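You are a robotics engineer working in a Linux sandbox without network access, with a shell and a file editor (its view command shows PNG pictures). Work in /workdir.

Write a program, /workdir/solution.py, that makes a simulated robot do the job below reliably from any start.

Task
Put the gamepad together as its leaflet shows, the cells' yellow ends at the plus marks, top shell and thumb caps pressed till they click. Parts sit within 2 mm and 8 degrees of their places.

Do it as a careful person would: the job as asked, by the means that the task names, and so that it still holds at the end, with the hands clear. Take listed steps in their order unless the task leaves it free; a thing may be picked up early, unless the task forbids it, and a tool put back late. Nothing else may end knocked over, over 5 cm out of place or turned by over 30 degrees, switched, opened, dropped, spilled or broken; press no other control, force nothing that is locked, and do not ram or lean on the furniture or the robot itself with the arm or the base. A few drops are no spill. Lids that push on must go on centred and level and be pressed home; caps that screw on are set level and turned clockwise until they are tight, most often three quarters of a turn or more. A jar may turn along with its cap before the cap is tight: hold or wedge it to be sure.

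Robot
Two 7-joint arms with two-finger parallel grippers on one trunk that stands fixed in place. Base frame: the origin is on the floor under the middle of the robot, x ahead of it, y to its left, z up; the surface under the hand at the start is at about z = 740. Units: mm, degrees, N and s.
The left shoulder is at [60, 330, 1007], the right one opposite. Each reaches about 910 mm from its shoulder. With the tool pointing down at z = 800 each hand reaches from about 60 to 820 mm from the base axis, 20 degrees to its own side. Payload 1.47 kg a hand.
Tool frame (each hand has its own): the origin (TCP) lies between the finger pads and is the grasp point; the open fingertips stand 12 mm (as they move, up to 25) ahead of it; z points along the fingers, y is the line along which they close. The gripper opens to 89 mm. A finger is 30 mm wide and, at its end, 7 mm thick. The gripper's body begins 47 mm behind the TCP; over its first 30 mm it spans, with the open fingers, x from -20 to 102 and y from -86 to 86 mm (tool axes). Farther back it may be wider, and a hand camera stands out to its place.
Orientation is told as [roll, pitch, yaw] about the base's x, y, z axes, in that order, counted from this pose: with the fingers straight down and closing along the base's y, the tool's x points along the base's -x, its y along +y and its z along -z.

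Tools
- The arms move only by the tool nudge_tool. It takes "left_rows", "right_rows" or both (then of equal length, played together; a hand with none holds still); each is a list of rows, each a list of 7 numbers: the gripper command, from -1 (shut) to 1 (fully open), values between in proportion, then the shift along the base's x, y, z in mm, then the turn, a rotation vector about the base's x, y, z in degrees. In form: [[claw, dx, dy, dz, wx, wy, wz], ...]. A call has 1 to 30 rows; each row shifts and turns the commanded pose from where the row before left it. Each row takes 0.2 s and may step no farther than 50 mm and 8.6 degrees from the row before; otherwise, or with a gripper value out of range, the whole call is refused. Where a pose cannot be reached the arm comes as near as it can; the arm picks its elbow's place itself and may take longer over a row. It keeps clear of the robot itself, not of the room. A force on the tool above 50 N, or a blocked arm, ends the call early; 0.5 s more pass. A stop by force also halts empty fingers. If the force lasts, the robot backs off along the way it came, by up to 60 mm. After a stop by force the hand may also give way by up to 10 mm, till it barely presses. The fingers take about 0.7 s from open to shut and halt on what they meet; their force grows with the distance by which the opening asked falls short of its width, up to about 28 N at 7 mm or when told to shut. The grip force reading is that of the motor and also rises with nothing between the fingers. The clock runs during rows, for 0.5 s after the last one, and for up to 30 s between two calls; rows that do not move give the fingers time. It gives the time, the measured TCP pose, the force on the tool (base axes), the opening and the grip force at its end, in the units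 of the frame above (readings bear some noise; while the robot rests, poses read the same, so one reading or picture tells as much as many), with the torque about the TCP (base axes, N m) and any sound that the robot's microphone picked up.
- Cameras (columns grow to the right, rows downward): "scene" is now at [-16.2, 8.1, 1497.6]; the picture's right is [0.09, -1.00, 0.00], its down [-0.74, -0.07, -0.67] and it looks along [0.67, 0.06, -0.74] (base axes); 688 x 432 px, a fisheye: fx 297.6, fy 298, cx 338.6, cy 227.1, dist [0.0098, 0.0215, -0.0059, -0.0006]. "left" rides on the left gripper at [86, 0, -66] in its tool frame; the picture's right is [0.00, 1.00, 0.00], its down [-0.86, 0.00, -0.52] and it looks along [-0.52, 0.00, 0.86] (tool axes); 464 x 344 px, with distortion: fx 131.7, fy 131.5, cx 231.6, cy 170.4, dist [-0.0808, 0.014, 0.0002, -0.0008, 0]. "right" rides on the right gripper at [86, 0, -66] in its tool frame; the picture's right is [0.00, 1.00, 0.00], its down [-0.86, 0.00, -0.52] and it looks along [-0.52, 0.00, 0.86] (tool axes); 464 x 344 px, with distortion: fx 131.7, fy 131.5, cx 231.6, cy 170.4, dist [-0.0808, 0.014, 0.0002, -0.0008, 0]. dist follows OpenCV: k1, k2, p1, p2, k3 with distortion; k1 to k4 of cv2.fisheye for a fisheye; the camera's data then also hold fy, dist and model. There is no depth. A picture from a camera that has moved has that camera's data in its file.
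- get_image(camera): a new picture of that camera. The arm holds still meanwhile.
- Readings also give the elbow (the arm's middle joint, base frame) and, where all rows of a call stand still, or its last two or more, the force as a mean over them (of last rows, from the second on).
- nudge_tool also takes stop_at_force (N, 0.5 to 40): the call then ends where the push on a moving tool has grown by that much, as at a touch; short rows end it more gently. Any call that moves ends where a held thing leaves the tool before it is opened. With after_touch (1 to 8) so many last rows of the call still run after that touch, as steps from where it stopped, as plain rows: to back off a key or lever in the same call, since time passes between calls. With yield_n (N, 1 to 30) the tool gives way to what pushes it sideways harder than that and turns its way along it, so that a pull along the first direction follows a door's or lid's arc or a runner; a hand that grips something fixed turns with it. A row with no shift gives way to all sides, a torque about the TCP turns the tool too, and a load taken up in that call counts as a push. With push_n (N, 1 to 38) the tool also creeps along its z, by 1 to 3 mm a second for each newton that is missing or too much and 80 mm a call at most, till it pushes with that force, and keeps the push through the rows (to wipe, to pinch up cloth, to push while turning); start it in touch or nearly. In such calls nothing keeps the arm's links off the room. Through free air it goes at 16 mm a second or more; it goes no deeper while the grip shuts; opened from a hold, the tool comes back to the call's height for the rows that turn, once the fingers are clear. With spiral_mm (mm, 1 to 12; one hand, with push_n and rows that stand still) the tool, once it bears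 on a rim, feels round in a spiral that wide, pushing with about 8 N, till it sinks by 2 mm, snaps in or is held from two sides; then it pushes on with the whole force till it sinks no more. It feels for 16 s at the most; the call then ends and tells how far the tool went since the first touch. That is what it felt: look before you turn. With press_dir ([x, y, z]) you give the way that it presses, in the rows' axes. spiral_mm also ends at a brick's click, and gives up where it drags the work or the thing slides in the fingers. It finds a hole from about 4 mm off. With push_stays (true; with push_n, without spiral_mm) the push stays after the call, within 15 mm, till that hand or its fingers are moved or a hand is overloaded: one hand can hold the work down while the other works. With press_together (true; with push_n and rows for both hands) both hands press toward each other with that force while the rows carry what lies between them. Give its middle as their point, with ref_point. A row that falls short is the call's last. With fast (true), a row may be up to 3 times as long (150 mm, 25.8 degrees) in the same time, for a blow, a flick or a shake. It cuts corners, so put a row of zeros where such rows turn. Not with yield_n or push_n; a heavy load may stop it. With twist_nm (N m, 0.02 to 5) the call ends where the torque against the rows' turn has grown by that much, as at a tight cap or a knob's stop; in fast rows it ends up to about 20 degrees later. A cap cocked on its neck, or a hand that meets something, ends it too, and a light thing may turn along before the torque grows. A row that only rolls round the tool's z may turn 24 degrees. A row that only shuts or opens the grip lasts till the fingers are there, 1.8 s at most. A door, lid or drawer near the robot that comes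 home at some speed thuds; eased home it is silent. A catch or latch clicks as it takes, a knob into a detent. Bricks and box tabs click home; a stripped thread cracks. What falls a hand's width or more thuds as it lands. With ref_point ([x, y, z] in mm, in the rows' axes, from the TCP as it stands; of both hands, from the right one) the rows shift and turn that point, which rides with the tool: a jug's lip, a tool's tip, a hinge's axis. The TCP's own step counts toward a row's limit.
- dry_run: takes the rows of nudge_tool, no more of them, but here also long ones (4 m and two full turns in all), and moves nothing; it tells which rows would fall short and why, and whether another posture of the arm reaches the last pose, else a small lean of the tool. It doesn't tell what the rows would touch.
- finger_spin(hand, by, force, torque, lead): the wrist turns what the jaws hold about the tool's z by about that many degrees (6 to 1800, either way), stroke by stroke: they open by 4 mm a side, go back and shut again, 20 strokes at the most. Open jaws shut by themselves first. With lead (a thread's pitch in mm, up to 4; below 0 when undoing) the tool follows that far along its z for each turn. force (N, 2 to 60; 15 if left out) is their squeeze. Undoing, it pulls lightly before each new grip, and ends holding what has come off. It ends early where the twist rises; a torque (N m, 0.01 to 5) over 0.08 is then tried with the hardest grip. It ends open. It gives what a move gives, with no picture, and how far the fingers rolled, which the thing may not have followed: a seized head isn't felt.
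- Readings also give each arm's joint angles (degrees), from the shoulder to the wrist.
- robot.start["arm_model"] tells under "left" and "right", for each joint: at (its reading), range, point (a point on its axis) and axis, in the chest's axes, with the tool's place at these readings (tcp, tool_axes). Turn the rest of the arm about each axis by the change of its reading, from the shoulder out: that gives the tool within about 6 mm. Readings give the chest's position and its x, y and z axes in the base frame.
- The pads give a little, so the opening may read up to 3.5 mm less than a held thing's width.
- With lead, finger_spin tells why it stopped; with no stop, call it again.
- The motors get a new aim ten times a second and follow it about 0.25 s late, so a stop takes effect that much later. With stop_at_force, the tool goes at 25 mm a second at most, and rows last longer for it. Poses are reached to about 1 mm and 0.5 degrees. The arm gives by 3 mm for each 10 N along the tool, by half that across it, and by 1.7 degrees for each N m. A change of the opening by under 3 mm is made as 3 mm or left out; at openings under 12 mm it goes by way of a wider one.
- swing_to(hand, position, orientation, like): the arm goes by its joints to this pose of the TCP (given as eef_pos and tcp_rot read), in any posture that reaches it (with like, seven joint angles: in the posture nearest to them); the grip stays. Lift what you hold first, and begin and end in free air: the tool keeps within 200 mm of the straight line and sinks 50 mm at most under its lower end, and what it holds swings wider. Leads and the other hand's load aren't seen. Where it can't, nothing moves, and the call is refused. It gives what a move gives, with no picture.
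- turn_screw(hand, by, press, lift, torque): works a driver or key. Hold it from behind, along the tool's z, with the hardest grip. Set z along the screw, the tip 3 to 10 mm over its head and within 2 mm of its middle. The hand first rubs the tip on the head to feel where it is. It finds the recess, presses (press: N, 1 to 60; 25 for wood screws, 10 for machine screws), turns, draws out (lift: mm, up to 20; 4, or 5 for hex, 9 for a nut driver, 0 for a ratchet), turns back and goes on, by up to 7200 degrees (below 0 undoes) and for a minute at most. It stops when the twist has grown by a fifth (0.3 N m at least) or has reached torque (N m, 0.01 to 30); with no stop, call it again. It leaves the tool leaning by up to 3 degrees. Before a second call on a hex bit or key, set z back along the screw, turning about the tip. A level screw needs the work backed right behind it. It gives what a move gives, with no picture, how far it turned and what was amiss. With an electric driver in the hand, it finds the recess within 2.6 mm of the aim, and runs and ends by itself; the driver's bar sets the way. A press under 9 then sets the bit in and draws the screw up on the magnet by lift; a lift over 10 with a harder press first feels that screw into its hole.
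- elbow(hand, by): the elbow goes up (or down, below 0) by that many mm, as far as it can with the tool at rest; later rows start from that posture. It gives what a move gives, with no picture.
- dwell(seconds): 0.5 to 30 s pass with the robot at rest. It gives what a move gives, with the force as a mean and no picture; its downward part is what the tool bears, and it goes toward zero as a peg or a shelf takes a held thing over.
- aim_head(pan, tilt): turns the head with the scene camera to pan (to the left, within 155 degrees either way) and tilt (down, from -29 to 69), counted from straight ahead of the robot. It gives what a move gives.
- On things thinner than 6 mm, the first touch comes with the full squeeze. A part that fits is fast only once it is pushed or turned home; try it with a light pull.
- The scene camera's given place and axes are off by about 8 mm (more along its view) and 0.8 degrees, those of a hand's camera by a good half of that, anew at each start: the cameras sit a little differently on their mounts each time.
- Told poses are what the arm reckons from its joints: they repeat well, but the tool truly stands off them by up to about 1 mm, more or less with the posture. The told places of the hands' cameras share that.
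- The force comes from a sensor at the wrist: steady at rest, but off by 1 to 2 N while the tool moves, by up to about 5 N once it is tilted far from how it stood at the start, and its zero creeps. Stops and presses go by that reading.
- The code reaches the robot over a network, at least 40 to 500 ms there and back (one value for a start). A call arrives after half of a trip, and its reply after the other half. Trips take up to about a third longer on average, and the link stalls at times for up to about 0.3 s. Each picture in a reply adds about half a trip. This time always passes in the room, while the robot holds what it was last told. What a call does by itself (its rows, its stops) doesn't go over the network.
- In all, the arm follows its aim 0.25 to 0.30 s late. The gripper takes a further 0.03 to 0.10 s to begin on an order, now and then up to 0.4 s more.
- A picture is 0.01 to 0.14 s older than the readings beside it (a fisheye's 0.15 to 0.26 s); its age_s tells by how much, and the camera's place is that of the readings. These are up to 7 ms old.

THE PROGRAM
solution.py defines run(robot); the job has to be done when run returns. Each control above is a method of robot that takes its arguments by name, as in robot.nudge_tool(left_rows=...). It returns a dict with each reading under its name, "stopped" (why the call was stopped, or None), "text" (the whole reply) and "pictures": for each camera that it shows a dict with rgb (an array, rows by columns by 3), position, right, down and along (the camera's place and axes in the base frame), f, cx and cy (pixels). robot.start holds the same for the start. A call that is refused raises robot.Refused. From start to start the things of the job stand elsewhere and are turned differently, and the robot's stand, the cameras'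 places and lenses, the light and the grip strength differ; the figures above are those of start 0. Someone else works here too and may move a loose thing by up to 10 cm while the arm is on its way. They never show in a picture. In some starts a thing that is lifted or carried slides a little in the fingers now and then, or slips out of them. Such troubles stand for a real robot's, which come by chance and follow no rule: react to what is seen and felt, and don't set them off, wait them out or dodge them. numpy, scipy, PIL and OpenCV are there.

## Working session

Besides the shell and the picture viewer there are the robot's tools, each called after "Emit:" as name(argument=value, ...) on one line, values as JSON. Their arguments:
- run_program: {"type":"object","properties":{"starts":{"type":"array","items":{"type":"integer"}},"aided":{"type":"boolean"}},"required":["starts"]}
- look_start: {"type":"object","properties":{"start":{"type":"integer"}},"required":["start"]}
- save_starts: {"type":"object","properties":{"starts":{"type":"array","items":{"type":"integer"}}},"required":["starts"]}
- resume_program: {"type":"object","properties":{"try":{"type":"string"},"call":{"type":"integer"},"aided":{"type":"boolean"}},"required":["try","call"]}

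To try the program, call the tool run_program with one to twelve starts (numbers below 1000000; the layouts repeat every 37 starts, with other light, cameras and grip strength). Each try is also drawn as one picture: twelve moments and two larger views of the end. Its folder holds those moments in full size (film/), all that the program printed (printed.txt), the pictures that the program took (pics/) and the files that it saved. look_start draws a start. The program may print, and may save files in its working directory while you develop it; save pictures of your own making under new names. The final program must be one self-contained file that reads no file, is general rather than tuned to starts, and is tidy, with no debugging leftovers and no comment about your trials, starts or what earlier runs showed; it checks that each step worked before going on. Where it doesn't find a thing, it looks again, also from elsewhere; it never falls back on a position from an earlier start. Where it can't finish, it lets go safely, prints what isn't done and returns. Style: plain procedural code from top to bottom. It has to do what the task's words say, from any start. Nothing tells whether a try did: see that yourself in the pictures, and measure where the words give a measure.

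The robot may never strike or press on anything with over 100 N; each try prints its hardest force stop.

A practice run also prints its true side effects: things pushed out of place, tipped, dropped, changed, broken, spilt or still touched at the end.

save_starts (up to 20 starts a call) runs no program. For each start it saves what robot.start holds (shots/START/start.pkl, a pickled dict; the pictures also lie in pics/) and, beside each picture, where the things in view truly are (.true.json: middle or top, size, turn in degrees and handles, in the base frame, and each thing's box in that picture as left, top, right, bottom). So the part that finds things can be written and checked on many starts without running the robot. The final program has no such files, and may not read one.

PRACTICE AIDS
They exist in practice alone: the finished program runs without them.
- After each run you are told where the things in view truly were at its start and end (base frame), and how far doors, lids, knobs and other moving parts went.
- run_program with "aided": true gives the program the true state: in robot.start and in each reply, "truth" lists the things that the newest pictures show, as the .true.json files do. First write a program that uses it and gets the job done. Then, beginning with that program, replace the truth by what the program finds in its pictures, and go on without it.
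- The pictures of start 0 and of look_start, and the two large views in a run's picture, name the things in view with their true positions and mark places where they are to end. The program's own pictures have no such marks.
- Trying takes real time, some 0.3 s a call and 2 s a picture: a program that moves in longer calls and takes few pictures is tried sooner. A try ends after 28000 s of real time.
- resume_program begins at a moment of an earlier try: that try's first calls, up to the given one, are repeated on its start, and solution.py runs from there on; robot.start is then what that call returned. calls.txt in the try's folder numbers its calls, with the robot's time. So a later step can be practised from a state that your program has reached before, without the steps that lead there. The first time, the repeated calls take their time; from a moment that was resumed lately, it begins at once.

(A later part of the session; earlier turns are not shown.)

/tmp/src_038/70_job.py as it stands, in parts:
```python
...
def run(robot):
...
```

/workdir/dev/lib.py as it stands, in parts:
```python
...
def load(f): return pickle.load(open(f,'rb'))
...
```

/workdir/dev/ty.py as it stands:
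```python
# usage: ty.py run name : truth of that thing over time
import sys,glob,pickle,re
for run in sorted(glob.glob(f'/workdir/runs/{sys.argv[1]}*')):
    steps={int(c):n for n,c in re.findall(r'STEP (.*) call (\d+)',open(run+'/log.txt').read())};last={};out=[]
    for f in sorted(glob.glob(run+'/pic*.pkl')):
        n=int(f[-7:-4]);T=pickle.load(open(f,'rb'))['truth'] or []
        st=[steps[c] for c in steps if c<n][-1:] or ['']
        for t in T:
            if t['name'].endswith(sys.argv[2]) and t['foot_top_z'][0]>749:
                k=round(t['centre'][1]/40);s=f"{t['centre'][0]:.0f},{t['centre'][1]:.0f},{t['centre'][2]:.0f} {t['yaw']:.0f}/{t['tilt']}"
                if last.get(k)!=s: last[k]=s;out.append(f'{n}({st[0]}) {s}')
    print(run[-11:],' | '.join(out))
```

```bash
cd /workdir; awk '/^STEP right motor/{f=1} /^STEP left cell/{f=0} f' runs/038_start111/log.txt | grep -v "JUDGE" | cut -c1-150 | head -9; awk '/^STEP right motor/{f=1} /^STEP left cell/{f=0} f' runs/038_start111/log.txt | grep "TRUE\|NOTE\|CONFIRM\|heard" | cut -c1-110 | head -30; echo; awk '/^STEP left motor/{f=1} /^STEP right motor/{f=0} f' runs/038_start121/log.txt | cut -c1-150 | head -14; cd dev; export OMP_NUM_THREADS=1; for s in 115 117 118; do awk '/^STEP top shell/{f=1} /^STEP left cap/{f=0} f' ../runs/038_start$s/log.txt | grep -A1 " held " | grep -v "stop_at\|^--" | head -3 | cut -c1-130;  python3 ty.py 038_start$s "top shell" | cut -c1-200; done
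```

```text
STEP right motor call 89 t 183.1 real 220
   SEARCH motor [6, 8, 10, 13, 15, 17] [622.2 145.3 744.0 | 0.0 0.0 -81.0] 16 1.95
   SEARCH motor [91] [523.9 105.5 744.0 | 0.0 0.0 -100.5] 2 0.66
   SEARCH motor [93] [624.0 93.9 744.0 | 0.0 0.0 -87.3] 7 1.82
   fit015 [0.73 0.01] motor [624.0 93.8 744.0 | 0.0 0.0 -87.1] d[0.2, 0.0, -0.0, 0.0, 0.0, 0.2]
   SEATED False
  c96 [624.2 94.2 799.0 | 0.3 0.1 92.5] F[0.0, -0.2, 0.2] w35.7  
   SEARCH motor [99] [525.3 100.5 744.0 | 0.0 0.0 -125.2] 7 0.87
   TRUE 101 [619, 151, 754] yaw -78.0 tilt 0 z [744.0, 764.0]
   TRUE 101 [619, 151, 754] yaw -78.0 tilt 0 z [744.0, 764.0]
   TRUE 105 [504, -12, 761] yaw -90.0 tilt 0 z [751.0, 771.0]
   CONFIRM f16 ok q1 568 7 749 149/41 1.6 1.3 0.7
   NOTE fetch [574.5 23.3 778.8 | -41.1 -1.3 134.3] 15 39
   NOTE laid 1 [568.  -1. 741.]
   CONFIRM f20 ok q1 572 7 752 -78/17 1.2 0.8 0.7
   CONFIRM f24 ok q1 502 -59 746 -4/7 1.3
   CONFIRM f26 no q1 578 2 743 -78/23 1.5 1.3 1.2
   CONFIRM f28 ok q1 491 -36 762 -11/1 1.1
   CONFIRM f30 ok q1 578 -148 747 -10/27 1.3 1.1 0.7
   CONFIRM f32 no q1 500 -38 748 -2/19 1.0
   CONFIRM f34 no q1 579 1 742 -73/21 1.7 1.4 1.4
   CONFIRM f36 ok q0 619 151 754 -78/3 2.0 1.3q1 1.2
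   NOTE yaw 2.9

STEP left motor call 70 t 129.3 real 164
   SEARCH motor [6, 8, 10, 13, 15, 17] [604.9 174.3 744.0 | 0.0 0.0 -100.7] 14 1.87
   SEARCH motor [72] [509.6 207.5 744.0 | 0.0 0.0 -58.4] 7 1.0
   SEARCH motor [74] [581.7 236.8 744.0 | 0.0 0.0 -87.4] 5 1.89
   fit010 [0.77 0.62] motor [617.6 225.5 744.0 | 0.0 0.0 -105.2] d[-0.0, -0.1, -0.0, 0.0, 0.0, 0.2]
      JUDGE 1.09
  c77 [616.9 225.3 793.1 | -0.1 0.0 74.8] F[-0.1, 0.0, 0.6] w30.4 {'stop_at_force': 5} 
  c78 [617.5 225.2 780.3 | -0.1 0.1 74.8] F[-0.2, -0.1, 1.0] w30.8 {'stop_at_force': 5} stopped in row 5 (left hand): touch
  c79 [618.4 225.0 782.5 | -0.1 0.0 74.8] F[0.1, 0.1, 3.6] w10.0  
   SEATED False
  c80 [617.0 225.5 781.7 | -0.1 0.0 74.8] F[-0.6, -0.6, 3.0] w15.2  
   SEARCH motor [83] [581.6 236.7 744.0 | 0.0 0.0 -88.7] 6 1.84
   fit011 [0.71 0.68] motor [616.3 225.6 744.0 | 0.0 0.0 -106.2] d[0.0, -0.0, -0.0, 0.0, 0.0, -1.3]
      JUDGE 1.23
   fit062 [0.63] top shell held [1.4 17.8 -31.5 | 13.4 5.8 179.6] d[1.7, 0.4, -0.9, 0.1, -2.0, -0.5]
      JUDGE 0.76
   fit063 [0.62] top shell held [-0.3 17.7 -30.6 | 13.4 7.7 179.0] d[0.3, 0.3, -0.0, 0.0, 0.0, -0.8]
38_start115 287(top shell) 629,-20,805 -90/0 | 297(top shell) 630,-19,772 -89/0 | 305(left cap) 631,-19,771 -89/0 | 333(right cap) 631,-19,771 -90/0
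   fit063 [0.65] top shell held [1.4 15.5 -29.2 | -0.3 -3.1 -179.4] d[1.0, 0.6, -0.5, -0.3, -2.8, 0.5]
      JUDGE 0.75
   fit064 [0.61] top shell held [-0.4 15.8 -28.7 | 0.0 -0.3 -179.9] d[-0.5, 0.8, 0.0, -0.0, -0.0, 0.0]
38_start117 281(top shell) 579,-70,805 -90/0 | 301(top shell) 580,-66,801 -89/1 | 309(top shell) 580,-70,773 -89/1 | 317(left cap) 581,-69,771 -89/0
   fit064 [0.44] top shell held [-5.6 16.5 -36.0 | 4.1 24.2 -179.7] d[1.3, 0.5, -0.9, -0.7, 0.1, 0.7]
      JUDGE 0.50
   fit065 [0.44] top shell held [-6.0 17.0 -34.9 | 4.9 24.1 -179.8] d[0.8, 0.7, 0.0, -0.0, 0.0, 0.4]
38_start118 289(top shell) 631,-68,805 -90/1 | 309(top shell) 631,-70,802 -91/4 | 345(top shell) 631,-69,805 -90/0 | 351(top shell) 631,-70,772 -91/0 | 359(left cap) 631,-69,771 -90/0
```

```bash
cd /workdir; export OMP_NUM_THREADS=1; python3 - <<'E'
import pickle,cv2,numpy as np,glob
def pic(run,n,s=1.0):
    d=pickle.load(open(f'runs/{run}/pic{n:03d}.pkl','rb'));im=d['pic']['rgb'][:240,72:392,::-1].copy()
    print(run,n,np.round(d['view']['tool'][:3,3]),[(t['centre'],t['yaw'],t['tilt']) for t in d['truth'] or [] if 'motor' in t['name']])
    cv2.putText(im,f'{run[-3:]}:{n}',(3,14),0,.5,(0,255,255),1);return im
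r='038_start111';print(sorted(int(f[-7:-4]) for f in glob.glob(f'runs/{r}/pic*.pkl'))[18:34])
a=[pic(r,n) for n in (91,93,95,99,101)]
r='038_start121';b=[pic(r,n) for n in (72,74,76,83,85)]
cv2.imwrite('/tmp/m.png',np.vstack([np.hstack(a),np.hstack(b)]))
E
awk '/^STEP right motor/{f=1} /^STEP left cell/{f=0} f' runs/038_start111/log.txt | grep "SEARCH motor \[" | cut -c1-90 | head -8
```

```text
[53, 55, 61, 67, 72, 74, 80, 86, 91, 93, 95, 99, 101, 103, 105, 107]
038_start111 91 [618. 220. 804.] [([624.0, 94.0, 754.0], -88.0, 0)]
038_start111 93 [620. 167. 803.] [([624.0, 94.0, 754.0], -88.0, 0)]
038_start111 95 [624.  94. 799.] [([504.0, -12.0, 761.0], -90.0, 0), ([619.0, 151.0, 754.0], -78.0, 0)]
038_start111 99 [620. 167. 803.] [([619.0, 151.0, 754.0], -78.0, 0)]
038_start111 101 [620. 167. 803.] [([619.0, 151.0, 754.0], -78.0, 0)]
038_start121 72 [608. 247. 801.] [([617.0, 225.0, 754.0], -104.0, 0), ([582.0, 236.0, 754.0], -91.0, 0)]
038_start121 74 [620. 298. 801.] [([617.0, 225.0, 754.0], -104.0, 0), ([582.0, 236.0, 754.0], -91.0, 0)]
038_start121 76 [617. 225. 800.] [([617.0, 225.0, 754.0], -104.0, 0), ([582.0, 236.0, 754.0], -91.0, 0)]
038_start121 83 [620. 299. 801.] [([616.0, 225.0, 754.0], -105.0, 0), ([582.0, 236.0, 754.0], -91.0, 0)]
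038_start121 85 [616. 226. 799.] [([616.0, 225.0, 754.0], -105.0, 0), ([582.0, 236.0, 754.0], -91.0, 0)]
   SEARCH motor [6, 8, 10, 13, 15, 17] [622.2 145.3 744.0 | 0.0 0.0 -81.0] 16 1.95
   SEARCH motor [91] [523.9 105.5 744.0 | 0.0 0.0 -100.5] 2 0.66
   SEARCH motor [93] [624.0 93.9 744.0 | 0.0 0.0 -87.3] 7 1.82
   SEARCH motor [99] [525.3 100.5 744.0 | 0.0 0.0 -125.2] 7 0.87
   SEARCH motor [101] [521.1 101.0 740.0 | 0.0 0.0 -115.1] 7 0.95
   SEARCH motor [103] [555.9 101.5 740.0 | 0.0 0.0 -83.0] 8 1.13
   SEARCH motor [105] [517.9 95.4 740.0 | 0.0 0.0 -99.0] 8 1.22
   SEARCH motor [115] [537.5 -53.3 760.4 | 0.0 0.0 1.9] 1 0.69
```

View /tmp/m.png

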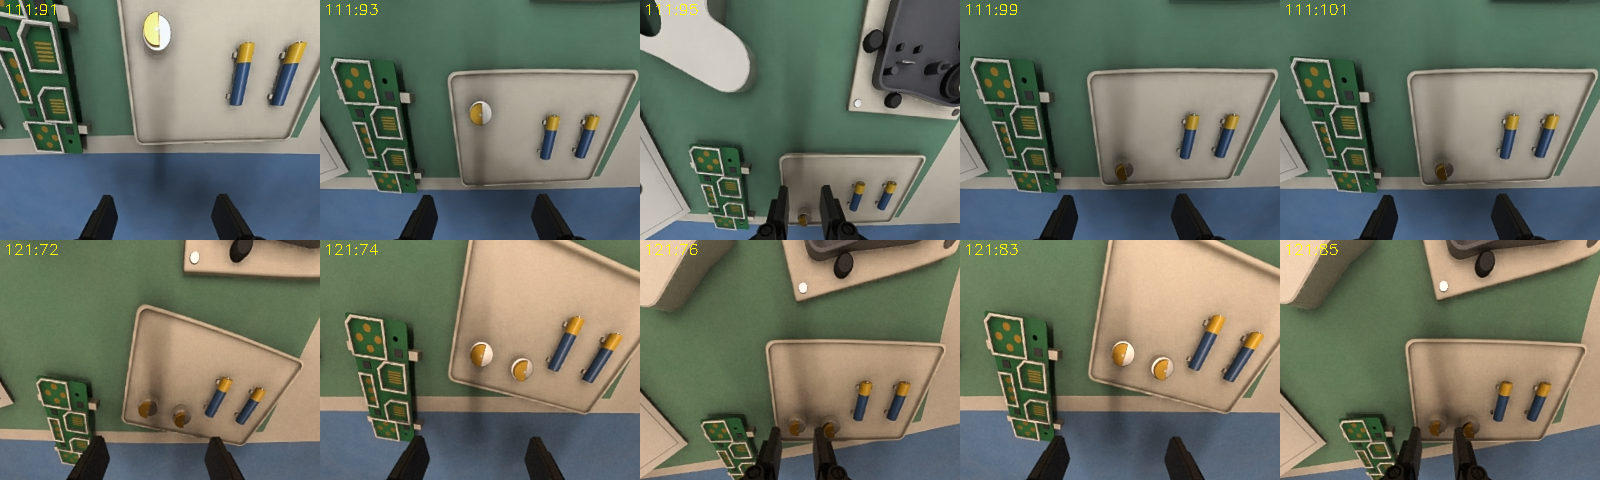

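```bash
cd /workdir; awk '/^STEP top shell/{f=1} /^STEP left cap/{f=0} f' runs/038_start117/log.txt | grep "fit\|TOUCH" | cut -c1-125; cd dev; export OMP_NUM_THREADS=1; python3 - <<'E'
from ev import *
for f in sorted(glob.glob('/workdir/runs/038_start117/pic2[6-9]*.pkl')+glob.glob('/workdir/runs/038_start117/pic30*.pkl')):
    d=load(f);print(f[-7:-4],d['view']['hand'],np.round(d['view']['tool'][:3,3],1),[(t['name'][:5],t['centre'][:2],t['yaw']) for t in d['truth'] if t['name'] in('lower shell','top shell','button pad','direction pad')])
E
python3 th3.py "top shell" 036 038 | cut -c1-170
```

```text
   fit060 [0.77] lower shell [579.2 -69.2 748.1 | -0.0 0.1 -89.5] d[-0.7, 0.2, 0.1, -0.1, -0.0, 0.1]
   fit061 [0.89 0.84] top shell [734.3 -94.9 740.0 | 0.0 0.0 31.0] d[-0.2, -0.1, -0.0, 0.0, 0.0, -0.2]
   fit062 [0.75] lower shell [579.2 -69.4 748.0 | 0.0 0.0 -89.5] d[0.2, 0.0, 0.0, 0.0, 0.0, 0.0]
   fit063 [0.65] top shell held [1.4 15.5 -29.2 | -0.3 -3.1 -179.4] d[1.0, 0.6, -0.5, -0.3, -2.8, 0.5]
   fit064 [0.61] top shell held [-0.4 15.8 -28.7 | 0.0 -0.3 -179.9] d[-0.5, 0.8, 0.0, -0.0, -0.0, 0.0]
   TOUCH [-0.2 -0.4] 9.1 -1.5
   TOUCH [1.1 0.6] 9.9 -1.5
   TOUCH [-1.   0.5] 9.2 -1.5
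   TOUCH [ 0.9 -0.3] 7.8 -1.5
   TOUCH [-0.2  0.8] 9.2 -1.5
   TOUCH [-0.2 -1.1] 6.5 -1.5
   TOUCH [-0.8 -1.1] 6.7 -1.5
   TOUCH [ 0.2 -1.3] 6.5 -1.5
   TOUCH [1.7 0.6] 8.1 -1.5
   fit065 [0.71] lower shell [579.2 -68.3 748.0 | 0.0 0.0 -89.5] d[-1.1, 0.0, 0.0, 0.0, 0.0, 0.0]
   fit066 [0.67] top shell held [1.3 15.1 -32.0 | -0.1 -1.4 179.9] d[1.5, -0.7, -3.3, -0.1, -1.1, -0.2]
   TOUCH [-2.   0.9] 5.3 -1.5
   TOUCH [-0.7 -1.2] 2.8 -1.5
   fit067 [0.72] top shell [579.2 -69.2 759.8 | 0.0 0.0 -89.3] d[1.0, -0.1, -0.0, 0.0, 0.0, 0.2]
260 right [ 603.5 -118.6  809. ] [('direc', [603.0, -22.0], -90.0), ('butto', [605.0, -119.0], -90.0), ('top s', [736.0, -95.0], 31.0), ('lower', [580.0, -70.0], -90.0)]
266 right [ 549.9 -168.6  829.4] [('direc', [603.0, -22.0], -90.0), ('butto', [604.0, -119.0], -90.0), ('top s', [736.0, -95.0], 31.0), ('lower', [580.0, -70.0], -90.0)]
271 right [ 732.6 -138.2  851.5] [('direc', [603.0, -21.0], -90.0), ('butto', [604.0, -119.0], -90.0), ('top s', [736.0, -95.0], 31.0), ('lower', [580.0, -70.0], -90.0)]
273 right [ 576.  -137.2  826.9] [('direc', [603.0, -21.0], -90.0), ('butto', [604.0, -119.0], -90.0), ('top s', [736.0, -95.0], 31.0), ('lower', [580.0, -70.0], -90.0)]
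275 right [726.3 -82.4 792.6] [('direc', [603.0, -21.0], -90.0), ('butto', [604.0, -119.0], -90.0), ('top s', [736.0, -95.0], 31.0), ('lower', [580.0, -70.0], -90.0)]
281 right [593.5 -69.1 822.3] [('direc', [603.0, -21.0], -90.0), ('butto', [604.0, -119.0], -90.0), ('top s', [579.0, -70.0], -90.0), ('lower', [580.0, -70.0], -90.0)]
301 right [594.  -66.9 822.9] [('direc', [604.0, -20.0], -91.0), ('butto', [603.0, -118.0], -90.0), ('top s', [580.0, -66.0], -89.0), ('lower', [580.0, -69.0], -90.0)]
309 right [579.8   4.4 845.7] [('direc', [603.0, -20.0], -90.0), ('butto', [603.0, -118.0], -90.0), ('top s', [580.0, -70.0], -89.0), ('lower', [580.0, -69.0], -90.0)]
top shell nofollow  21 part [ 0.28  0.06  0.09 -0.22  0.  ] [0.79 0.68 0.78 0.45 0.67] aim [ 0.1  -0.   -0.11] [0.63 0.53 0.56]
top shell now       21 part [-0.51  0.    1.27  0.05  1.06] [0.7  0.71 0.8  0.47 0.72] aim [-0.5  -0.03  0.19] [0.61 0.54 0.63]
top shell notilt    21 part [-0.24 -0.12  1.51 -0.09  0.02] [0.84 0.67 1.14 0.61 0.65] aim [-0.24 -0.15  0.05] [0.64 0.51 0.75]
top shell flat      21 part [ 0.26 -0.04  0.1  -0.02  0.02] [0.78 0.81 0.71 0.46 0.63] aim [ 0.27 -0.07  0.12] [0.63 0.63 0.57]
top shell tight     21 part [ 0.15 -0.02  0.42 -0.08  0.01] [0.77 0.65 0.77 0.47 0.66] aim [ 0.16 -0.05  0.06] [0.57 0.52 0.6 ]
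top shell none      21 part [ 0.28  0.06  0.09 -0.22  0.  ] [0.79 0.68 0.78 0.45 0.67] aim [ 0.29  0.03 -0.08] [0.59 0.56 0.59]
```

```bash
cd /workdir && ls && wc -l src/*.py && diff -rq src /tmp/src_038; cat build.py; cat dev/ed.py
```

```text
__pycache__
build.py
dev
pics
runs
shots
solution.py
src
start0
  137 src/10_geom.py
  143 src/20_models.py
   89 src/25_parts.py
  219 src/30_vision.py
  127 src/35_search.py
  172 src/40_motion.py
   94 src/50_sight.py
  150 src/60_find.py
  457 src/70_job.py
 1588 total
import sys,glob,re
parts=[f for f in sorted(glob.glob('/workdir/src/*.py'))]+['/workdir/dev/'+a+'.py' for a in sys.argv[1:]]
text='\n\n\n'.join(open(f).read().strip('\n') for f in parts)+'\n'
text=re.sub(r'\n{4,}','\n\n\n',text)
if not sys.argv[1:]: text=re.sub(r'\n +note\(.*','',text)
open('/workdir/solution.py','w').write(text)
import py_compile;py_compile.compile('/workdir/solution.py',doraise=True)
def sub(f,a,b):
    f='/workdir/src/'+f if '/' not in f else f
    s=open(f).read();assert s.count(a)==1,(f,a,s.count(a));open(f,'w').write(s.replace(a,b))
```

```bash
cd /workdir && cat src/60_find.py
```

```text
# ---------------------------------------------------------------- finding the parts

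SURVEY = [(640, side * y, TABLE) for side in (-1, 1) for y in (220, 90, -40)]
BENCH = [(x, side * y) for side in (1, -1) for x in (500, 700) for y in (310, 180, 50)]
SURE = 1.3


def nearer_hand(point):
    return "left" if point[1] > 0 else "right"


def look_down(rig, hand, point, height, back):
    take_turn(rig, hand)
    set_claw(rig, hand, 89)
    travel(rig, hand, viewpoint(rig, hand, point, 90 * SIDE[hand], height, back))
    return look(rig, hand)


def may_lie_at(rig, kind, points):
    """Loose parts lie round the fixture, and not where one of their kind is built in."""
    allowed = np.ones(points.shape[:-1], bool)
    for thing in rig.built.values():
        across, along, _ = np.moveaxis(carry(inv(thing["pose"]), points), -1, 0)
        if thing["kind"] == "fixture":
            allowed &= (abs(across) < 345) & (along > -220) & (along < 280)
        if thing["kind"] == kind:
            allowed &= np.hypot(across, along) > thing["radius"] + 4
    return allowed


def search(rig, views, model, level):
    """The things in these pictures that may be like the model. They lie at this level or on what is built."""
    found = [(score, dict(model, pose=pose), view) for view in views for score, pose in
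             candidates(view, model, level, lambda points: may_lie_at(rig, model["kind"], points))]
    scales, lift = ((4, 2, 1), 5) if model["large"] else ((2, 1), 0)
    things = []
    for _, thing, view in sorted(found, key=lambda one: -one[0])[:6 + 2 * len(views)]:
        others, eye = scenery(rig, thing), (view["tool"] @ view["camera"]["mount"])[:3, 3]
        under = carry(thing["pose"], raised(circle(0, 0, model["radius"] / 2), 0))
        ground = max(level, np.percentile(heights(others, under), 30))
        thing["pose"][:3, 3] += (eye - thing["pose"][:3, 3]) * (ground - level) / (eye[2] - level)
        alike = judge([view], thing, (6, 6, lift, 0, 0, 12), others, scales) > 0.6
        if alike and may_lie_at(rig, model["kind"], thing["pose"][:3, 3]):
            thing["pose"][2, 3] = ground
            things.append(thing)
    return things


def best_first(things):
    return sorted(things, key=lambda thing: -thing["score"])


def mistaken(rig, view, part):
    """Find the other loose parts in the view. Tells whether this part is in truth a piece of one of them."""
    loose = {kind for name, kind, *_ in STEPS if name not in rig.built}
    others = [thing for kind in loose for thing in search(rig, [view], new_thing(kind), KINDS[kind]["level"])]
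    view["others"] = [thing for thing in others if trust(thing) > 1 and apart(thing, part) > 12]
    rivals = [thing for thing in others if thing["kind"] != part["kind"] and thing["score"] > part["score"]
              and not thing["large"]]
    covers, point = [thing for thing in view["others"] if thing["large"]], part["pose"][:3, 3]
    return not part["large"] and (heights(rivals, point) > TABLE or heights(covers, point) > point[2] + 7)


def confirm(rig, view, guesses):
    """Tell a stray part's height and slant with a second view. Gives the guess that fits best, or None."""
    eye = (view["tool"] @ view["camera"]["mount"])[:3, 3]
    views = [view, look_down(rig, view["hand"], eye - (55, 0, 0), 0, 0)]
    for thing in guesses:
        judge(views, thing, (5, 5, 6, 12, 12, 8), scenery(rig, thing), (4, 2, 1) if thing["large"] else (2, 1))
    best = best_first(guesses)[0]
    return best if trust(best) > 1 and not mistaken(rig, view, best) else None


def sweeps(near):
    """Leads for a wide search: round this point, then over the whole bench, its own side first."""
    around = [(SURE, (near[0] + x, near[1] + y, TABLE), False) for x, y in np.multiply(((0, 0), *CROSS), 110)]
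    return around + [(1.1 + 0.01 * (y * near[1] > 0), (x, y, TABLE), False) for x, y in BENCH]


def leads_to(things):
    return [(trust(thing), thing["pose"][:3, 3], True) for thing in best_first(things)]


def locate(rig, kind, near=None, astray=False):
    """Find a loose thing, near this point or where the survey shows it. A stray one may lie anywhere, any way up.

    Leads, each (promise, point, whether to look closely), are followed best first till a match is sure.
    A strong lead gets a second look from elsewhere, in case of glare.
    Gives the thing and a view from above it, or (None, None).
    """
    model, checked, best, enough = new_thing(kind), [], (None, None), 0 if astray else 1
    ways = [(model, TABLE if astray else model["level"])]
    leads = leads_to(search(rig, rig.survey, *ways[0])) if near is None else [(np.inf, near, True)]
    if astray:
        ways += [(model, PLATE + RIM)] if model["large"] else [(way, TABLE) for way in tumbled(kind)]
        leads += sweeps(leads[0][1] if leads else (620, 0))
    while leads and enough < min(SURE, max(lead[0] for lead in leads)) and len(checked) < 20:
        promise, spot, close = leads.pop(np.argmax([lead[0] for lead in leads]))
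        visits = sum(close and norm(np.subtract(spot, old)[:2]) < 15 for old in checked)
        if visits > (promise > SURE):
            continue
        view = look_down(rig, nearer_hand(spot), spot, (120 if close else 180) + 0.7 * model["radius"],
                         12 + model["radius"] / 3 - 35 * visits)
        things = best_first(thing for way in ways for thing in search(rig, [view], *way))
        under = [thing for thing in things if close and distance(thing, spot) < 25]
        leads += leads_to(thing for thing in things if not close or distance(thing, spot) >= 25)
        checked += [spot] * close
        match = under and (confirm(rig, view, under[:4]) if astray else under[0])
        if match and trust(match) > max(enough, 1 if astray else SURE):
            best, enough = (match, view), trust(match) + (spot is near and distance(match, near) < 6)
    return best


def clear_spot(rig):
    """The barest place on the table before the fixture, for parts that have to be set down."""
    x, y, _ = rig.built["fixture"]["pose"][:3, 3]
    view = look_down(rig, rig.working, (x - 150, y, TABLE), 200, 30)
    spots = [(x - 150, y + aside, TABLE) for aside in (0, -50, 50)]
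    return min(spots, key=lambda spot: max(tints(from_above(view, spot, 25, 2.0)[0]).std((0, 1)).sum(), 0.1))


def plus_end(views, shell, place):
    """The turn that brings the yellow end of a cell at this place to its gold plus mark."""
    blueness = [np.mean([tints(from_above(view, carry(shell["pose"], (place[0] + end, 37, FLOOR)), 2, 1.0)[0])[..., 1]
                         for view in views]) for end in (18.9, -18.9)]
    return 180 * int(np.argmin(blueness))


def set_up(rig):
    """Survey the bench, find the lower shell and calibrate both hands on it. Gives the views of it."""
    for hand in SIDE:
        swing_aside(rig, hand)
    rig.survey = [look_down(rig, "right" if number < 3 else "left", spot, 215, 0)
                  for number, spot in enumerate(SURVEY)]
    for widely in (False, True, True):
        rig.built.clear()
        shell, _ = locate(rig, "lower shell", astray=widely)
        if shell is None:
            continue
        shell["pose"] = frame((*shell["pose"][:2, 3], PLATE), yaw_of(shell["pose"]))
        rig.built.update({"lower shell": shell, "fixture": new_thing("fixture", shell["pose"].copy())})
        if calibrate(rig, "right"):
            views = calibrate(rig, "left")
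            if views:
                rig.spare = clear_spot(rig)
                return views
    rig.built.clear()
    return None
```

```bash
cd /workdir && cat src/70_job.py
```

```text
# ---------------------------------------------------------------- taking and placing a part

def hold_pose(part, jaws, slide=0.0, roll=0.0, pitch=0.0):
    """The hand's pose in the part's frame. A leaning hand has one fingertip higher than the other."""
    tips = tip_corners(part["width"])
    hold = (frame(np.add(part["hold"], (slide, 0, 0)), jaws)
            @ frame((-part["back"], 0, 0), turn=(roll, pitch + part["pitch"], 0))
            @ frame((0, 0, tip_drop(part["width"]))))
    lower, higher = np.sort(carry(hold, tips)[:, 2].reshape(-1, 2).min(0))
    return shifted(hold, z=part["hold"][2] - higher + min(higher - lower, part["give"]))


def plan_grasp(hand, part, seat):
    """The least leaning hold that the arm reaches, where the part lies and at its seat."""
    lying = level(part["pose"])
    turns = sorted(part["jaws"], key=lambda jaws: sum(twist(hand, pose @ hold_pose(part, jaws)) ** 2
                                                      for pose in (lying, seat)))
    leans = sorted(((slide, roll, pitch) for slide in part["slides"] for roll in range(-14, 15)
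                    for pitch in range(-24, 25, 4)), key=lambda lean: np.abs(lean) @ (0.1, 1, 0.3))
    for lean, jaws in product(leans, turns[:2]):
        hold = hold_pose(part, jaws, *lean)
        short = max(TABLE - 0.5 - tips_height(lying @ hold, part), 0)
        if (short <= part["give"] * (lean[1] == 0) and reachable(hand, lying @ hold)
                and reachable(hand, shifted(seat @ hold, z=20))):
            return shifted(hold, z=short)
    return None


def holding(rig, hand, part):
    return abs(opening(rig, hand) - part["width"]) < 4 + part["width"] / 20


def tips_height(pose, part):
    return carry(pose, tip_corners(part["width"]))[:, 2].min()


def hover(rig, hand, part, grasp):
    """Open the fingers for the part and bring them just over it."""
    take_turn(rig, hand)
    set_claw(rig, hand, part["width"] * 1.1 + 9)
    travel(rig, hand, shifted(grasp, z=part["pose"][2, 3] + part["height"] + 10 - tips_height(grasp, part)))


def lift(rig, hand, part, hold):
    """Come down round the part, grip it and raise it. Tells whether it is held."""
    grasp, top = level(part["pose"]) @ hold, part["pose"][2, 3] + part["height"]
    move(rig, hand, shifted(grasp, z=top + 4 - tips_height(grasp, part)), step=6, stop_at_force=5)
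    if move(rig, hand, grasp, step=4, stop_at_force=5) and tips_height(hand_pose(rig, hand), part) > top - 3:
        return False
    grip(rig, hand, 0)
    if not holding(rig, hand, part):
        return False
    part["pose"], part["hand"] = inv(hand_pose(rig, hand)) @ part["pose"], hand
    part["pose"][1, 3] = inv(hold)[1, 3]
    part["pivot"] = inv(part["pose"]) @ frame((0, 0, 3 - tip_drop(part["width"])))
    move(rig, hand, shifted(grasp, z=12), step=6)
    return True


def pick(rig, part, view, seat, seen_twice):
    """Look whether the part is still there as the hand comes down, and lift it. Tells whether it is held."""
    hand, others = view["hand"], scenery(rig, part)
    turned = wrap(yaw_of(part["pose"]) - yaw_of(seat), part["period"]) if part["period"] else 0
    part["pose"] = frame(part["pose"][:3, 3], yaw_of(seat) + turned)
    hold = plan_grasp(hand, part, seat)
    if hold is None:
        return False
    hover(rig, hand, part, level(part["pose"]) @ hold)
    views, before = [view, look(rig, hand)], part["pose"]
    clear = judge(views, part, (3, 3, 0, 0, 0, 8), others) > 1
    there = clear if part["large"] else likeness(views[-1], part, others) > 0.52
    if not there:
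        part["pose"] = before
    if part["kind"] == "motor":
        part["pose"] = frame(part["pose"][:3, 3], weight_yaw(view, part) or yaw_of(part["pose"]))
    return (there or seen_twice) and lift(rig, hand, part, hold)


def carry_over(rig, hand, part, pose, height):
    """Bring the held part to this height over this pose. Tells whether it is still held."""
    if holding(rig, hand, part):
        hanging = -min(carry(part["pose"], part["mesh"]["points"])[:, 2].min(), -26)
        travel(rig, hand, shifted(pose @ inv(part["pose"]), z=height), hanging + 3, 22)
    return holding(rig, hand, part)


def release(rig, hand, part):
    """Open the fingers a little and draw them out upward."""
    if part["hand"]:
        part["pose"], part["hand"] = hand_pose(rig, hand) @ part["pose"], None
        part["pivot"] = frame((0, 0, part["height"] / 2))
    grip(rig, hand, opening(rig, hand) + 5)
    move(rig, hand, shifted(rig.aim[hand], z=28), step=10)


def put_down(rig, hand, part, pose):
    """Set the held part down by touch. Tells whether it was held all the way."""
    brought = carry_over(rig, hand, part, pose, 10)
    if brought:
        move(rig, hand, shifted(rig.aim[hand], z=-20), step=1.2, stop_at_force=3)
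    release(rig, hand, part)
    return brought


def next_offset(missed, play, doubt):
    """The likeliest place of the seat, given the offsets at which the part didn't go in."""
    spots = np.mgrid[-6:6:49j, -6:6:49j].reshape(2, -1).T * play
    chance = np.exp(-(spots ** 2).sum(1) / (5 * doubt * play ** 2))
    for miss in missed:
        chance *= 1 - 0.9 * np.exp(-((spots - miss) ** 2).sum(1) / play ** 2)
    return spots[chance.argmax()]


def measure_hold(rig, views, part):
    """See how the part sits in the fingers: mostly as it was gripped, but it may have slid a long way."""
    gripped, others, spin = part["pose"], scenery(rig, part), 6 if part["kind"] == "motor" else 0.7
    clear = judge(views, part, (1.5, 0.6, 3, 4, 5, spin), others) > 0.7
    shift = norm((part["pose"] - gripped)[:3] @ (0, 0, part["height"] / 2, 1))
    swing = np.radians(tilt_of(inv(gripped) @ part["pose"])) * part["radius"]
    if not clear or shift < 2.8 and swing < 6.5:
        part["pose"], sag = gripped, (0, 0, 0) if part["large"] else (0.7, 1, 1.5)
        fit(views, [(part, (0.4, 0.3, *sag, spin * bool(part["period"])))], others)


def insert(rig, hand, part, host, place):
    """Lower the part into its seat. Where it bears on a rim instead, lift it and try a little aside."""
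    missed = []
    for doubt in (1, 3):
        if not carry_over(rig, hand, part, host["pose"] @ place, part["entry"] + 8):
            return False
        views = [look(rig, hand)]
        follow(rig, views, rig.built.get("top shell", host), [part], part["kind"] == "top shell")
        measure_hold(rig, views, part)
        target = host["pose"] @ place @ inv(part["pose"])
        target = shifted(target, *part["beyond"] * level(target)[:2, 0])
        tips = tips_height(inv(host["pose"]) @ target, part)
        above, lowest = part["entry"], max(part["lowest"] - tips, -1.5) if part["lowest"] else -1.5
        for _ in range(round(7 / part["play"])):
            aside = shifted(target, *next_offset([miss - target[:2, 3] for miss in missed], part["play"], doubt))
            start = max(above, lowest) + 2.5
            move(rig, hand, rise(rig, hand, target[2, 3] + start), shifted(aside, z=start), step=4)
            move(rig, hand, shifted(aside, z=lowest), step=0.7 + above / 25, stop_at_force=3)
            above = hand_pose(rig, hand)[2, 3] - target[2, 3]
            note("   TOUCH", np.round(hand_pose(rig, hand)[:2, 3] - target[:2, 3], 1), round(above, 1), round(lowest, 1))
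            if not holding(rig, hand, part):
                return False
            if above < max(part["proud"], lowest + 1):
                return True
            missed.append(hand_pose(rig, hand)[:2, 3])
    return False


def upright_hand(rig, point):
    """The working hand, unless only the other one reaches this point with its fingers straight down."""
    hand = rig.working if stretch(rig.working, frame(point)) < FULL_STRETCH - 5 else nearer_hand(point)
    take_turn(rig, hand)
    return hand


def turn_in_seat(rig, part, by):
    """Grip a round part in its seat and turn it."""
    middle = carry(part["pose"], part["hold"]) + (0, 0, 3.3 + tip_drop(part["width"]))
    hand = upright_hand(rig, middle)
    grasp = frame(middle, 90 * SIDE[hand])
    set_claw(rig, hand, part["width"] + 6)
    travel(rig, hand, shifted(grasp, z=16))
    if not move(rig, hand, grasp, step=3, stop_at_force=5):
        grip(rig, hand, 0)
        move(rig, hand, rig.aim[hand] @ frame(yaw=by))
    release(rig, hand, part)


def yaw_in_seat(rig, part, seat):
    """Look at the part from above, and from aside if need be. Gives how far it is turned, or None if it isn't there."""
    hand, yaw = rig.working, lean_and_yaw(rig.aim[rig.working])[1]
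    for back in (10, -25, 45):
        part["pose"] = seat.copy()
        travel(rig, hand, viewpoint(rig, hand, seat[:3, 3], yaw, 125 + part["radius"] / 3, back))
        view = look(rig, hand)
        seen = judge([view], part, (2, 2, 0, 0, 0, 5), scenery(rig, part)) > (1 if part["large"] else 0.5)
        if seen and distance(part, seat[:3, 3]) < 4.5:
            found = weight_yaw(view, part) if part["kind"] == "motor" else yaw_of(part["pose"])
            if found is not None:
                return wrap(found - yaw_of(seat))
    return None


def inspect(rig, part, seat):
    """Tells whether the part lies at its seat. A motor that has turned in its round seat is trued up."""
    for tolerance in (3.5, 3.5, 3.5, 6):
        error = yaw_in_seat(rig, part, seat)
        if error is None or part["kind"] != "motor":
            return error is not None and abs(error) < 8
        note("   NOTE yaw", round(error, 1))
        if abs(error) < tolerance:
            return True
        turn_in_seat(rig, part, -error)
    return False


def press_home(rig, part, seat):
    """Feel with the shut fingertips whether the part is down, and press it down if it isn't.

    The arm yields outward under load, so each push leans inward. Strokes to the sides free a caught edge.
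    """
    point = carry(seat, (*part["hold"][:2], part["height"] + tip_drop(0)))
    hand = upright_hand(rig, point)
    spot, force = frame(point, 90 * SIDE[hand]), part["snap"] or 5
    set_claw(rig, hand, 0)
    travel(rig, hand, shifted(spot, z=8))
    if not move(rig, hand, shifted(spot, z=-4), step=0.9, stop_at_force=3):
        return False
    outward = np.radians(bearing(hand, spot[:3, 3]))
    for turn in (None, 180, 90, 270, 0):
        note("   PROBE", round(hand_pose(rig, hand)[2, 3] - spot[2, 3], 1))
        if rig.clicked if part["snap"] else hand_pose(rig, hand)[2, 3] - spot[2, 3] < 1.4:
            return True
        lean = -0.13 * force * np.array([np.cos(outward), np.sin(outward)])
        stroke = np.zeros(2) if turn is None else (1.2 + force / 10) * np.array(
            [np.cos(outward + np.radians(turn)), np.sin(outward + np.radians(turn))])
        push(rig, hand, force, [lean / 5] * 5 + [stroke / 4] * 4 + [-stroke / 4] * 2)
        force = min(1.2 * force, 1.45 * (part["snap"] or 5))
        move(rig, hand, shifted(spot, z=hand_pose(rig, hand)[2, 3] - spot[2, 3] + 3), step=2)
        move(rig, hand, shifted(spot, z=-4), step=0.9, stop_at_force=3)
    return rig.clicked and bool(part["snap"])


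def measure_seat(rig, hand, kind, host):
    """Look first at a seat that the held part will hide: the lower shell's rim, or a stick in its hole."""
    middle = carry(host["pose"], (0, 0, host["height"]))
    if kind == "top shell":
        follow(rig, [look_down(rig, hand, middle, 125, 15)], host)
    if kind == "thumb cap":
        views = [look_down(rig, hand, middle, 100, back) for back in (0, 25)]
        follow(rig, views, rig.built["top shell"])
        fit(views, [(host, (0.7, 0.7, 0, 0, 0, 0))], scenery(rig, host), scales=(1,))


# ---------------------------------------------------------------- parts that have gone astray

MAP = 180


def lies_ready(part):
    """Tells whether the part stands upright on the table or on its usual rest. If so, its pose is set to that."""
    points, middle = part["mesh"]["points"], carry(part["pose"], (0, 0, part["height"] / 2))
    rest = min((TABLE, part["level"]), key=lambda z: abs(z + part["height"] / 2 - middle[2]))
    pose = frame((*middle[:2], rest), lean_and_yaw(part["pose"])[1])
    if part["quarters"] or np.abs(carry(pose, points) - carry(part["pose"], points))[:, 2].max() > 3:
        return False
    part["pose"] = pose
    return True


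def hand_points(widest, width):
    """Points under the hand, from between its fingertips, as it comes down round a thing and shuts to this width."""
    rows = [(x, y, 0) for x in np.linspace(-15, 15, 13) for y in np.arange(widest * 0.55 + 12, width / 2, -2.2)]
    rows += [(x, widest * 0.55 + y, 10) for x in np.linspace(-9, 9, 8) for y in (14, 16.5, 19)]
    rows += [(-102, 30, 65), (-20, 86, 65), (20, 86, 65)]
    return np.array([(x, side * y, z) for x, y, z in rows for side in (-1, 1)])


def clearance(maps, middle, points):
    """How far these points are above what lies round the middle, and how much unknown clutter is under them."""
    columns, rows = np.clip(np.round(points - middle).astype(int), -MAP, MAP).T[:2] + MAP
    return (points[:, 2] - maps[0][rows, columns]).min(), np.percentile(maps[1][rows, columns], 98)


def pinch(points, tips, above=0.5):
    """How pads with their tips at this pose meet these points: middle, width, depth and how far askew."""
    x, y, z = carry(inv(tips), points).T
    between = (abs(x) < 13) & (abs(y) < 85) & (z > above)
    if between.sum() < 2 or np.ptp(y[between]) < 4:
        return 0.0, 0.0, 0.0, np.inf
    spots, y = np.c_[x, z][between], y[between]
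    sides = spots[y < y.min() + 0.8], spots[y > y.max() - 0.8]
    low, high = np.maximum(*(side.min(0) for side in sides)), np.minimum(*(side.max(0) for side in sides))
    askew = np.maximum(low - high, 0).sum() / np.ptp(y) + abs(low[0] + high[0]) / 250
    return (y.min() + y.max()) / 2, np.ptp(y), high[1], askew


def surroundings(rig, part, view):
    """Two maps round the part, in 1 mm cells: how low the hand may go, and where the picture shows something."""
    image, _, points = from_above(view, carry(part["pose"], (0, 0, part["height"] / 2)), MAP, 1.0)
    known = heights([*rig.built.values(), *view["others"]], points)
    own = cv2.dilate(heights([part], points), np.ones((5, 5))) > TABLE
    edges = cv2.morphologyEx(tints(image), cv2.MORPH_GRADIENT, np.ones((3, 3))).sum(2)
    return known + np.where(known > TABLE, 0.8, -0.8), np.minimum(edges, 0.5) * ~own


def plan_fetch(rig, part, view, home, tried):
    """The surest pinch on a stray part that is clear of what lies round it and unlike those tried.

    Gives the hand's pose, the part's width there and the width that the open fingers have to pass, or None.
    """
    hand, middle, options = view["hand"], carry(part["pose"], (0, 0, part["height"] / 2)), []
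    points, maps = carry(part["pose"], part["mesh"]["points"]), surroundings(rig, part, view)
    leans = [(0, 0, 0), (0, 15, 0), (0, 30, 0)] + [(roll, 0, 0) for roll in (-11, -6, 6, 11) if part["large"]]
    depths = (-7, -3.5) if part["hold"][2] < 0 else (-0.8, 4, 8)
    for base, spot, depth, yaw, lean, back in product(
            (level(part["pose"]), part["pose"]), (part["hold"][:2], *part["spares"]), depths,
            range(0, 360, 15), leans, (0, -6, 6, -11, 11)):
        tips = base @ frame((*spot, depth), yaw) @ frame((back, 0, 0), turn=lean)
        aside, widest, _, askew = pinch(points, tips, -99)
        tips = tips @ frame((0, aside, 0))
        tips = shifted(tips, z=max(-clearance(maps, middle, carry(tips, hand_points(widest, widest)))[0], 0))
        aside, width, deep, leaning = pinch(points, tips)
        tips, widest = tips @ frame((0, aside, 0)), widest + 2 * abs(aside)
        faults = max(9 - deep, 0) + 25 * max(askew, leaning)
        if widest > 74 or faults > 22:
            continue
        room, clutter = clearance(maps, middle, carry(tips, hand_points(widest, width)))
        if room > -2:
            grasp = tips @ frame((0, 0, tip_drop(width)))
            repeats = sum((grasp[:3, 1] @ old[:3, 1]) ** 4 for old in tried if norm((grasp - old)[:3, 3]) < 15)
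            awkward = 0.15 * abs(tips[2, 3] - middle[2] + part["height"] / 2) + (norm(spot) + width + norm(lean)) / 30
            options.append((faults + awkward + 8 * clutter + 5 * repeats, grasp, width, widest))
    for _, grasp, *widths in sorted(options, key=lambda option: option[0]):
        if all(reachable(hand, pose) for pose in (grasp, shifted(grasp, z=15), home @ inv(part["pose"]) @ grasp)):
            return grasp, *widths
    return None


def tip_up(rig, part, spot):
    """Turn a part on the table back by quarters: grip it with the hand leant far over, and set it down."""
    hand, size = "right", np.ptp(part["mesh"]["points"], axis=0)
    part["width"] = size[1]
    take_turn(rig, hand)
    for _ in range(part["quarters"]):
        grasp = spot @ frame((-3, 0, 1), turn=(0, 62, 0)) @ frame((-15, 0, tip_drop(size[1])))
        turned = spot @ frame((0, 0, size[0] / 2), turn=(0, -84, 0)) @ frame((0, 0, -size[2] / 2)) @ inv(spot) @ grasp
        set_claw(rig, hand, size[1] + 14)
        travel(rig, hand, shifted(grasp, z=size[2] + 8))
        move(rig, hand, grasp, step=3, stop_at_force=4)
        if grip(rig, hand, 0) > 3:
            move(rig, hand, shifted(grasp, z=16), shifted(turned, z=16), step=10)
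            move(rig, hand, shifted(turned, z=-4), step=1.2, stop_at_force=3)
        release(rig, hand, part)
        size = size[::-1]
    swing_aside(rig, hand)


def lay_out(rig, part, view, home, tried):
    """Fetch a stray part and stand it upright at this clear place. Gives the point at which to look for it."""
    hand, lying = view["hand"], part["pose"][:3, 3]
    if part["quarters"]:
        home = frame(home[:3, 3], -90)
    plan = plan_fetch(rig, part, view, home, tried)
    if plan is None:
        return lying
    grasp, width, widest = plan
    note("   NOTE fetch", P(grasp), round(width), round(widest))
    tried.append(grasp)
    take_turn(rig, hand)
    set_claw(rig, hand, widest * 1.1 + 9)
    travel(rig, hand, within_reach(hand, grasp @ frame((0, 0, part["height"] + 14))))
    move(rig, hand, grasp, step=3, stop_at_force=4)
    part["width"] = grip(rig, hand, 0)
    if abs(part["width"] - width) > 3 + width / 4:
        release(rig, hand, part)
        return lying
    part["pose"], part["hand"] = inv(hand_pose(rig, hand)) @ part["pose"], hand
    move(rig, hand, shifted(rig.aim[hand], z=15), step=6)
    if not put_down(rig, hand, part, home):
        return (*part["pose"][:2, 3], TABLE)
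    if part["quarters"]:
        tip_up(rig, part, home)
    return home[:3, 3]


# ---------------------------------------------------------------- the job

ATTEMPTS = 12


def put_in(rig, kind, host, place):
    """Fetch a part of this kind and seat it, anew if need be. Gives the part, or None."""
    near, astray, failed, tried, rig.clicked = None, False, False, [], False
    home = frame(rig.spare, yaw_of(host["pose"] @ place))
    for _ in range(ATTEMPTS):
        part, view = locate(rig, kind, near, astray)
        if part is None and astray:
            break
        if part is None:
            astray = True
            continue
        unmoved = near is not None and distance(part, near) < 4
        hand, near = view["hand"], part["pose"][:3, 3]
        if astray and (failed and unmoved or not lies_ready(part)):
            near, failed = lay_out(rig, part, view, home, tried), False
            note("   NOTE laid", part["quarters"], np.round(near))
            continue
        measure_seat(rig, hand, kind, host)
        if not pick(rig, part, view, host["pose"] @ place, unmoved):
            note("   SEATED False")
            release(rig, hand, part)
            astray, failed = astray or failed, True
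        elif not insert(rig, hand, part, host, place) and holding(rig, hand, part):
            note("   SEATED True False")
            near = home[:3, 3] if put_down(rig, hand, part, home) else (*part["pose"][:2, 3], TABLE)
            astray, failed = True, False
        else:
            release(rig, hand, part)
            near, seat = (*part["pose"][:2, 3], TABLE), host["pose"] @ place
            if rig.clicked or inspect(rig, part, seat):
                if press_home(rig, part, seat):
                    move(rig, rig.working, shifted(rig.aim[rig.working], z=15), step=8)
                    return dict(part, pose=seat)
                near = lay_out(rig, part, look_down(rig, hand, seat[:3, 3], 150, 12), home, tried)
            note("   NOTE rejected")
            astray, failed = True, False
    return None


def let_go(rig):
    """Set down whatever the working hand holds, right where it is."""
    hand = rig.working
    if rig.claw[hand] == -1 and opening(rig, hand) > 3:
        rig.aim[hand] = hand_pose(rig, hand)
        move(rig, hand, shifted(rig.aim[hand], z=TABLE - rig.aim[hand][2, 3]), step=2, stop_at_force=3)
        grip(rig, hand, opening(rig, hand) + 5)


def new_rig(robot):
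    """All that the program knows: the last reading, each hand's aim, claw and camera, and what is built."""
    rig = SimpleNamespace(robot=robot, reading=robot.start, aim={}, claw=dict.fromkeys(SIDE, 1.0), camera={},
                          zero=dict.fromkeys(SIDE, 0.0), working="right", survey=[], spare=None, built={},
                          clicked=False, knocks=0)
    for hand in SIDE:
        picture = robot.start["pictures"][hand]
        rig.aim[hand] = hand_pose(rig, hand)
        rig.camera[hand] = new_camera(picture, inv(rig.aim[hand]) @ camera_pose(picture))
    return rig


def assemble(rig):
    views = set_up(rig)
    for name, kind, host, place in STEPS if views else ():
        yaw = plus_end(views, rig.built[host], place) if kind == "cell" else 0
        part = put_in(rig, kind, rig.built[host], frame(place, yaw))
        if part is None:
            break
        rig.built[name] = part


def run(robot):
    rig = new_rig(robot)
    try:
        assemble(rig)
    except (RuntimeError, robot.Refused) as trouble:
        print(f"Stopped: {trouble}")
        let_go(rig)
    park(rig, rig.working)
    missing = [name for name, *_ in STEPS if name not in rig.built]
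    print("Not put in: " + ", ".join(missing) if missing else "The gamepad is together.")
```

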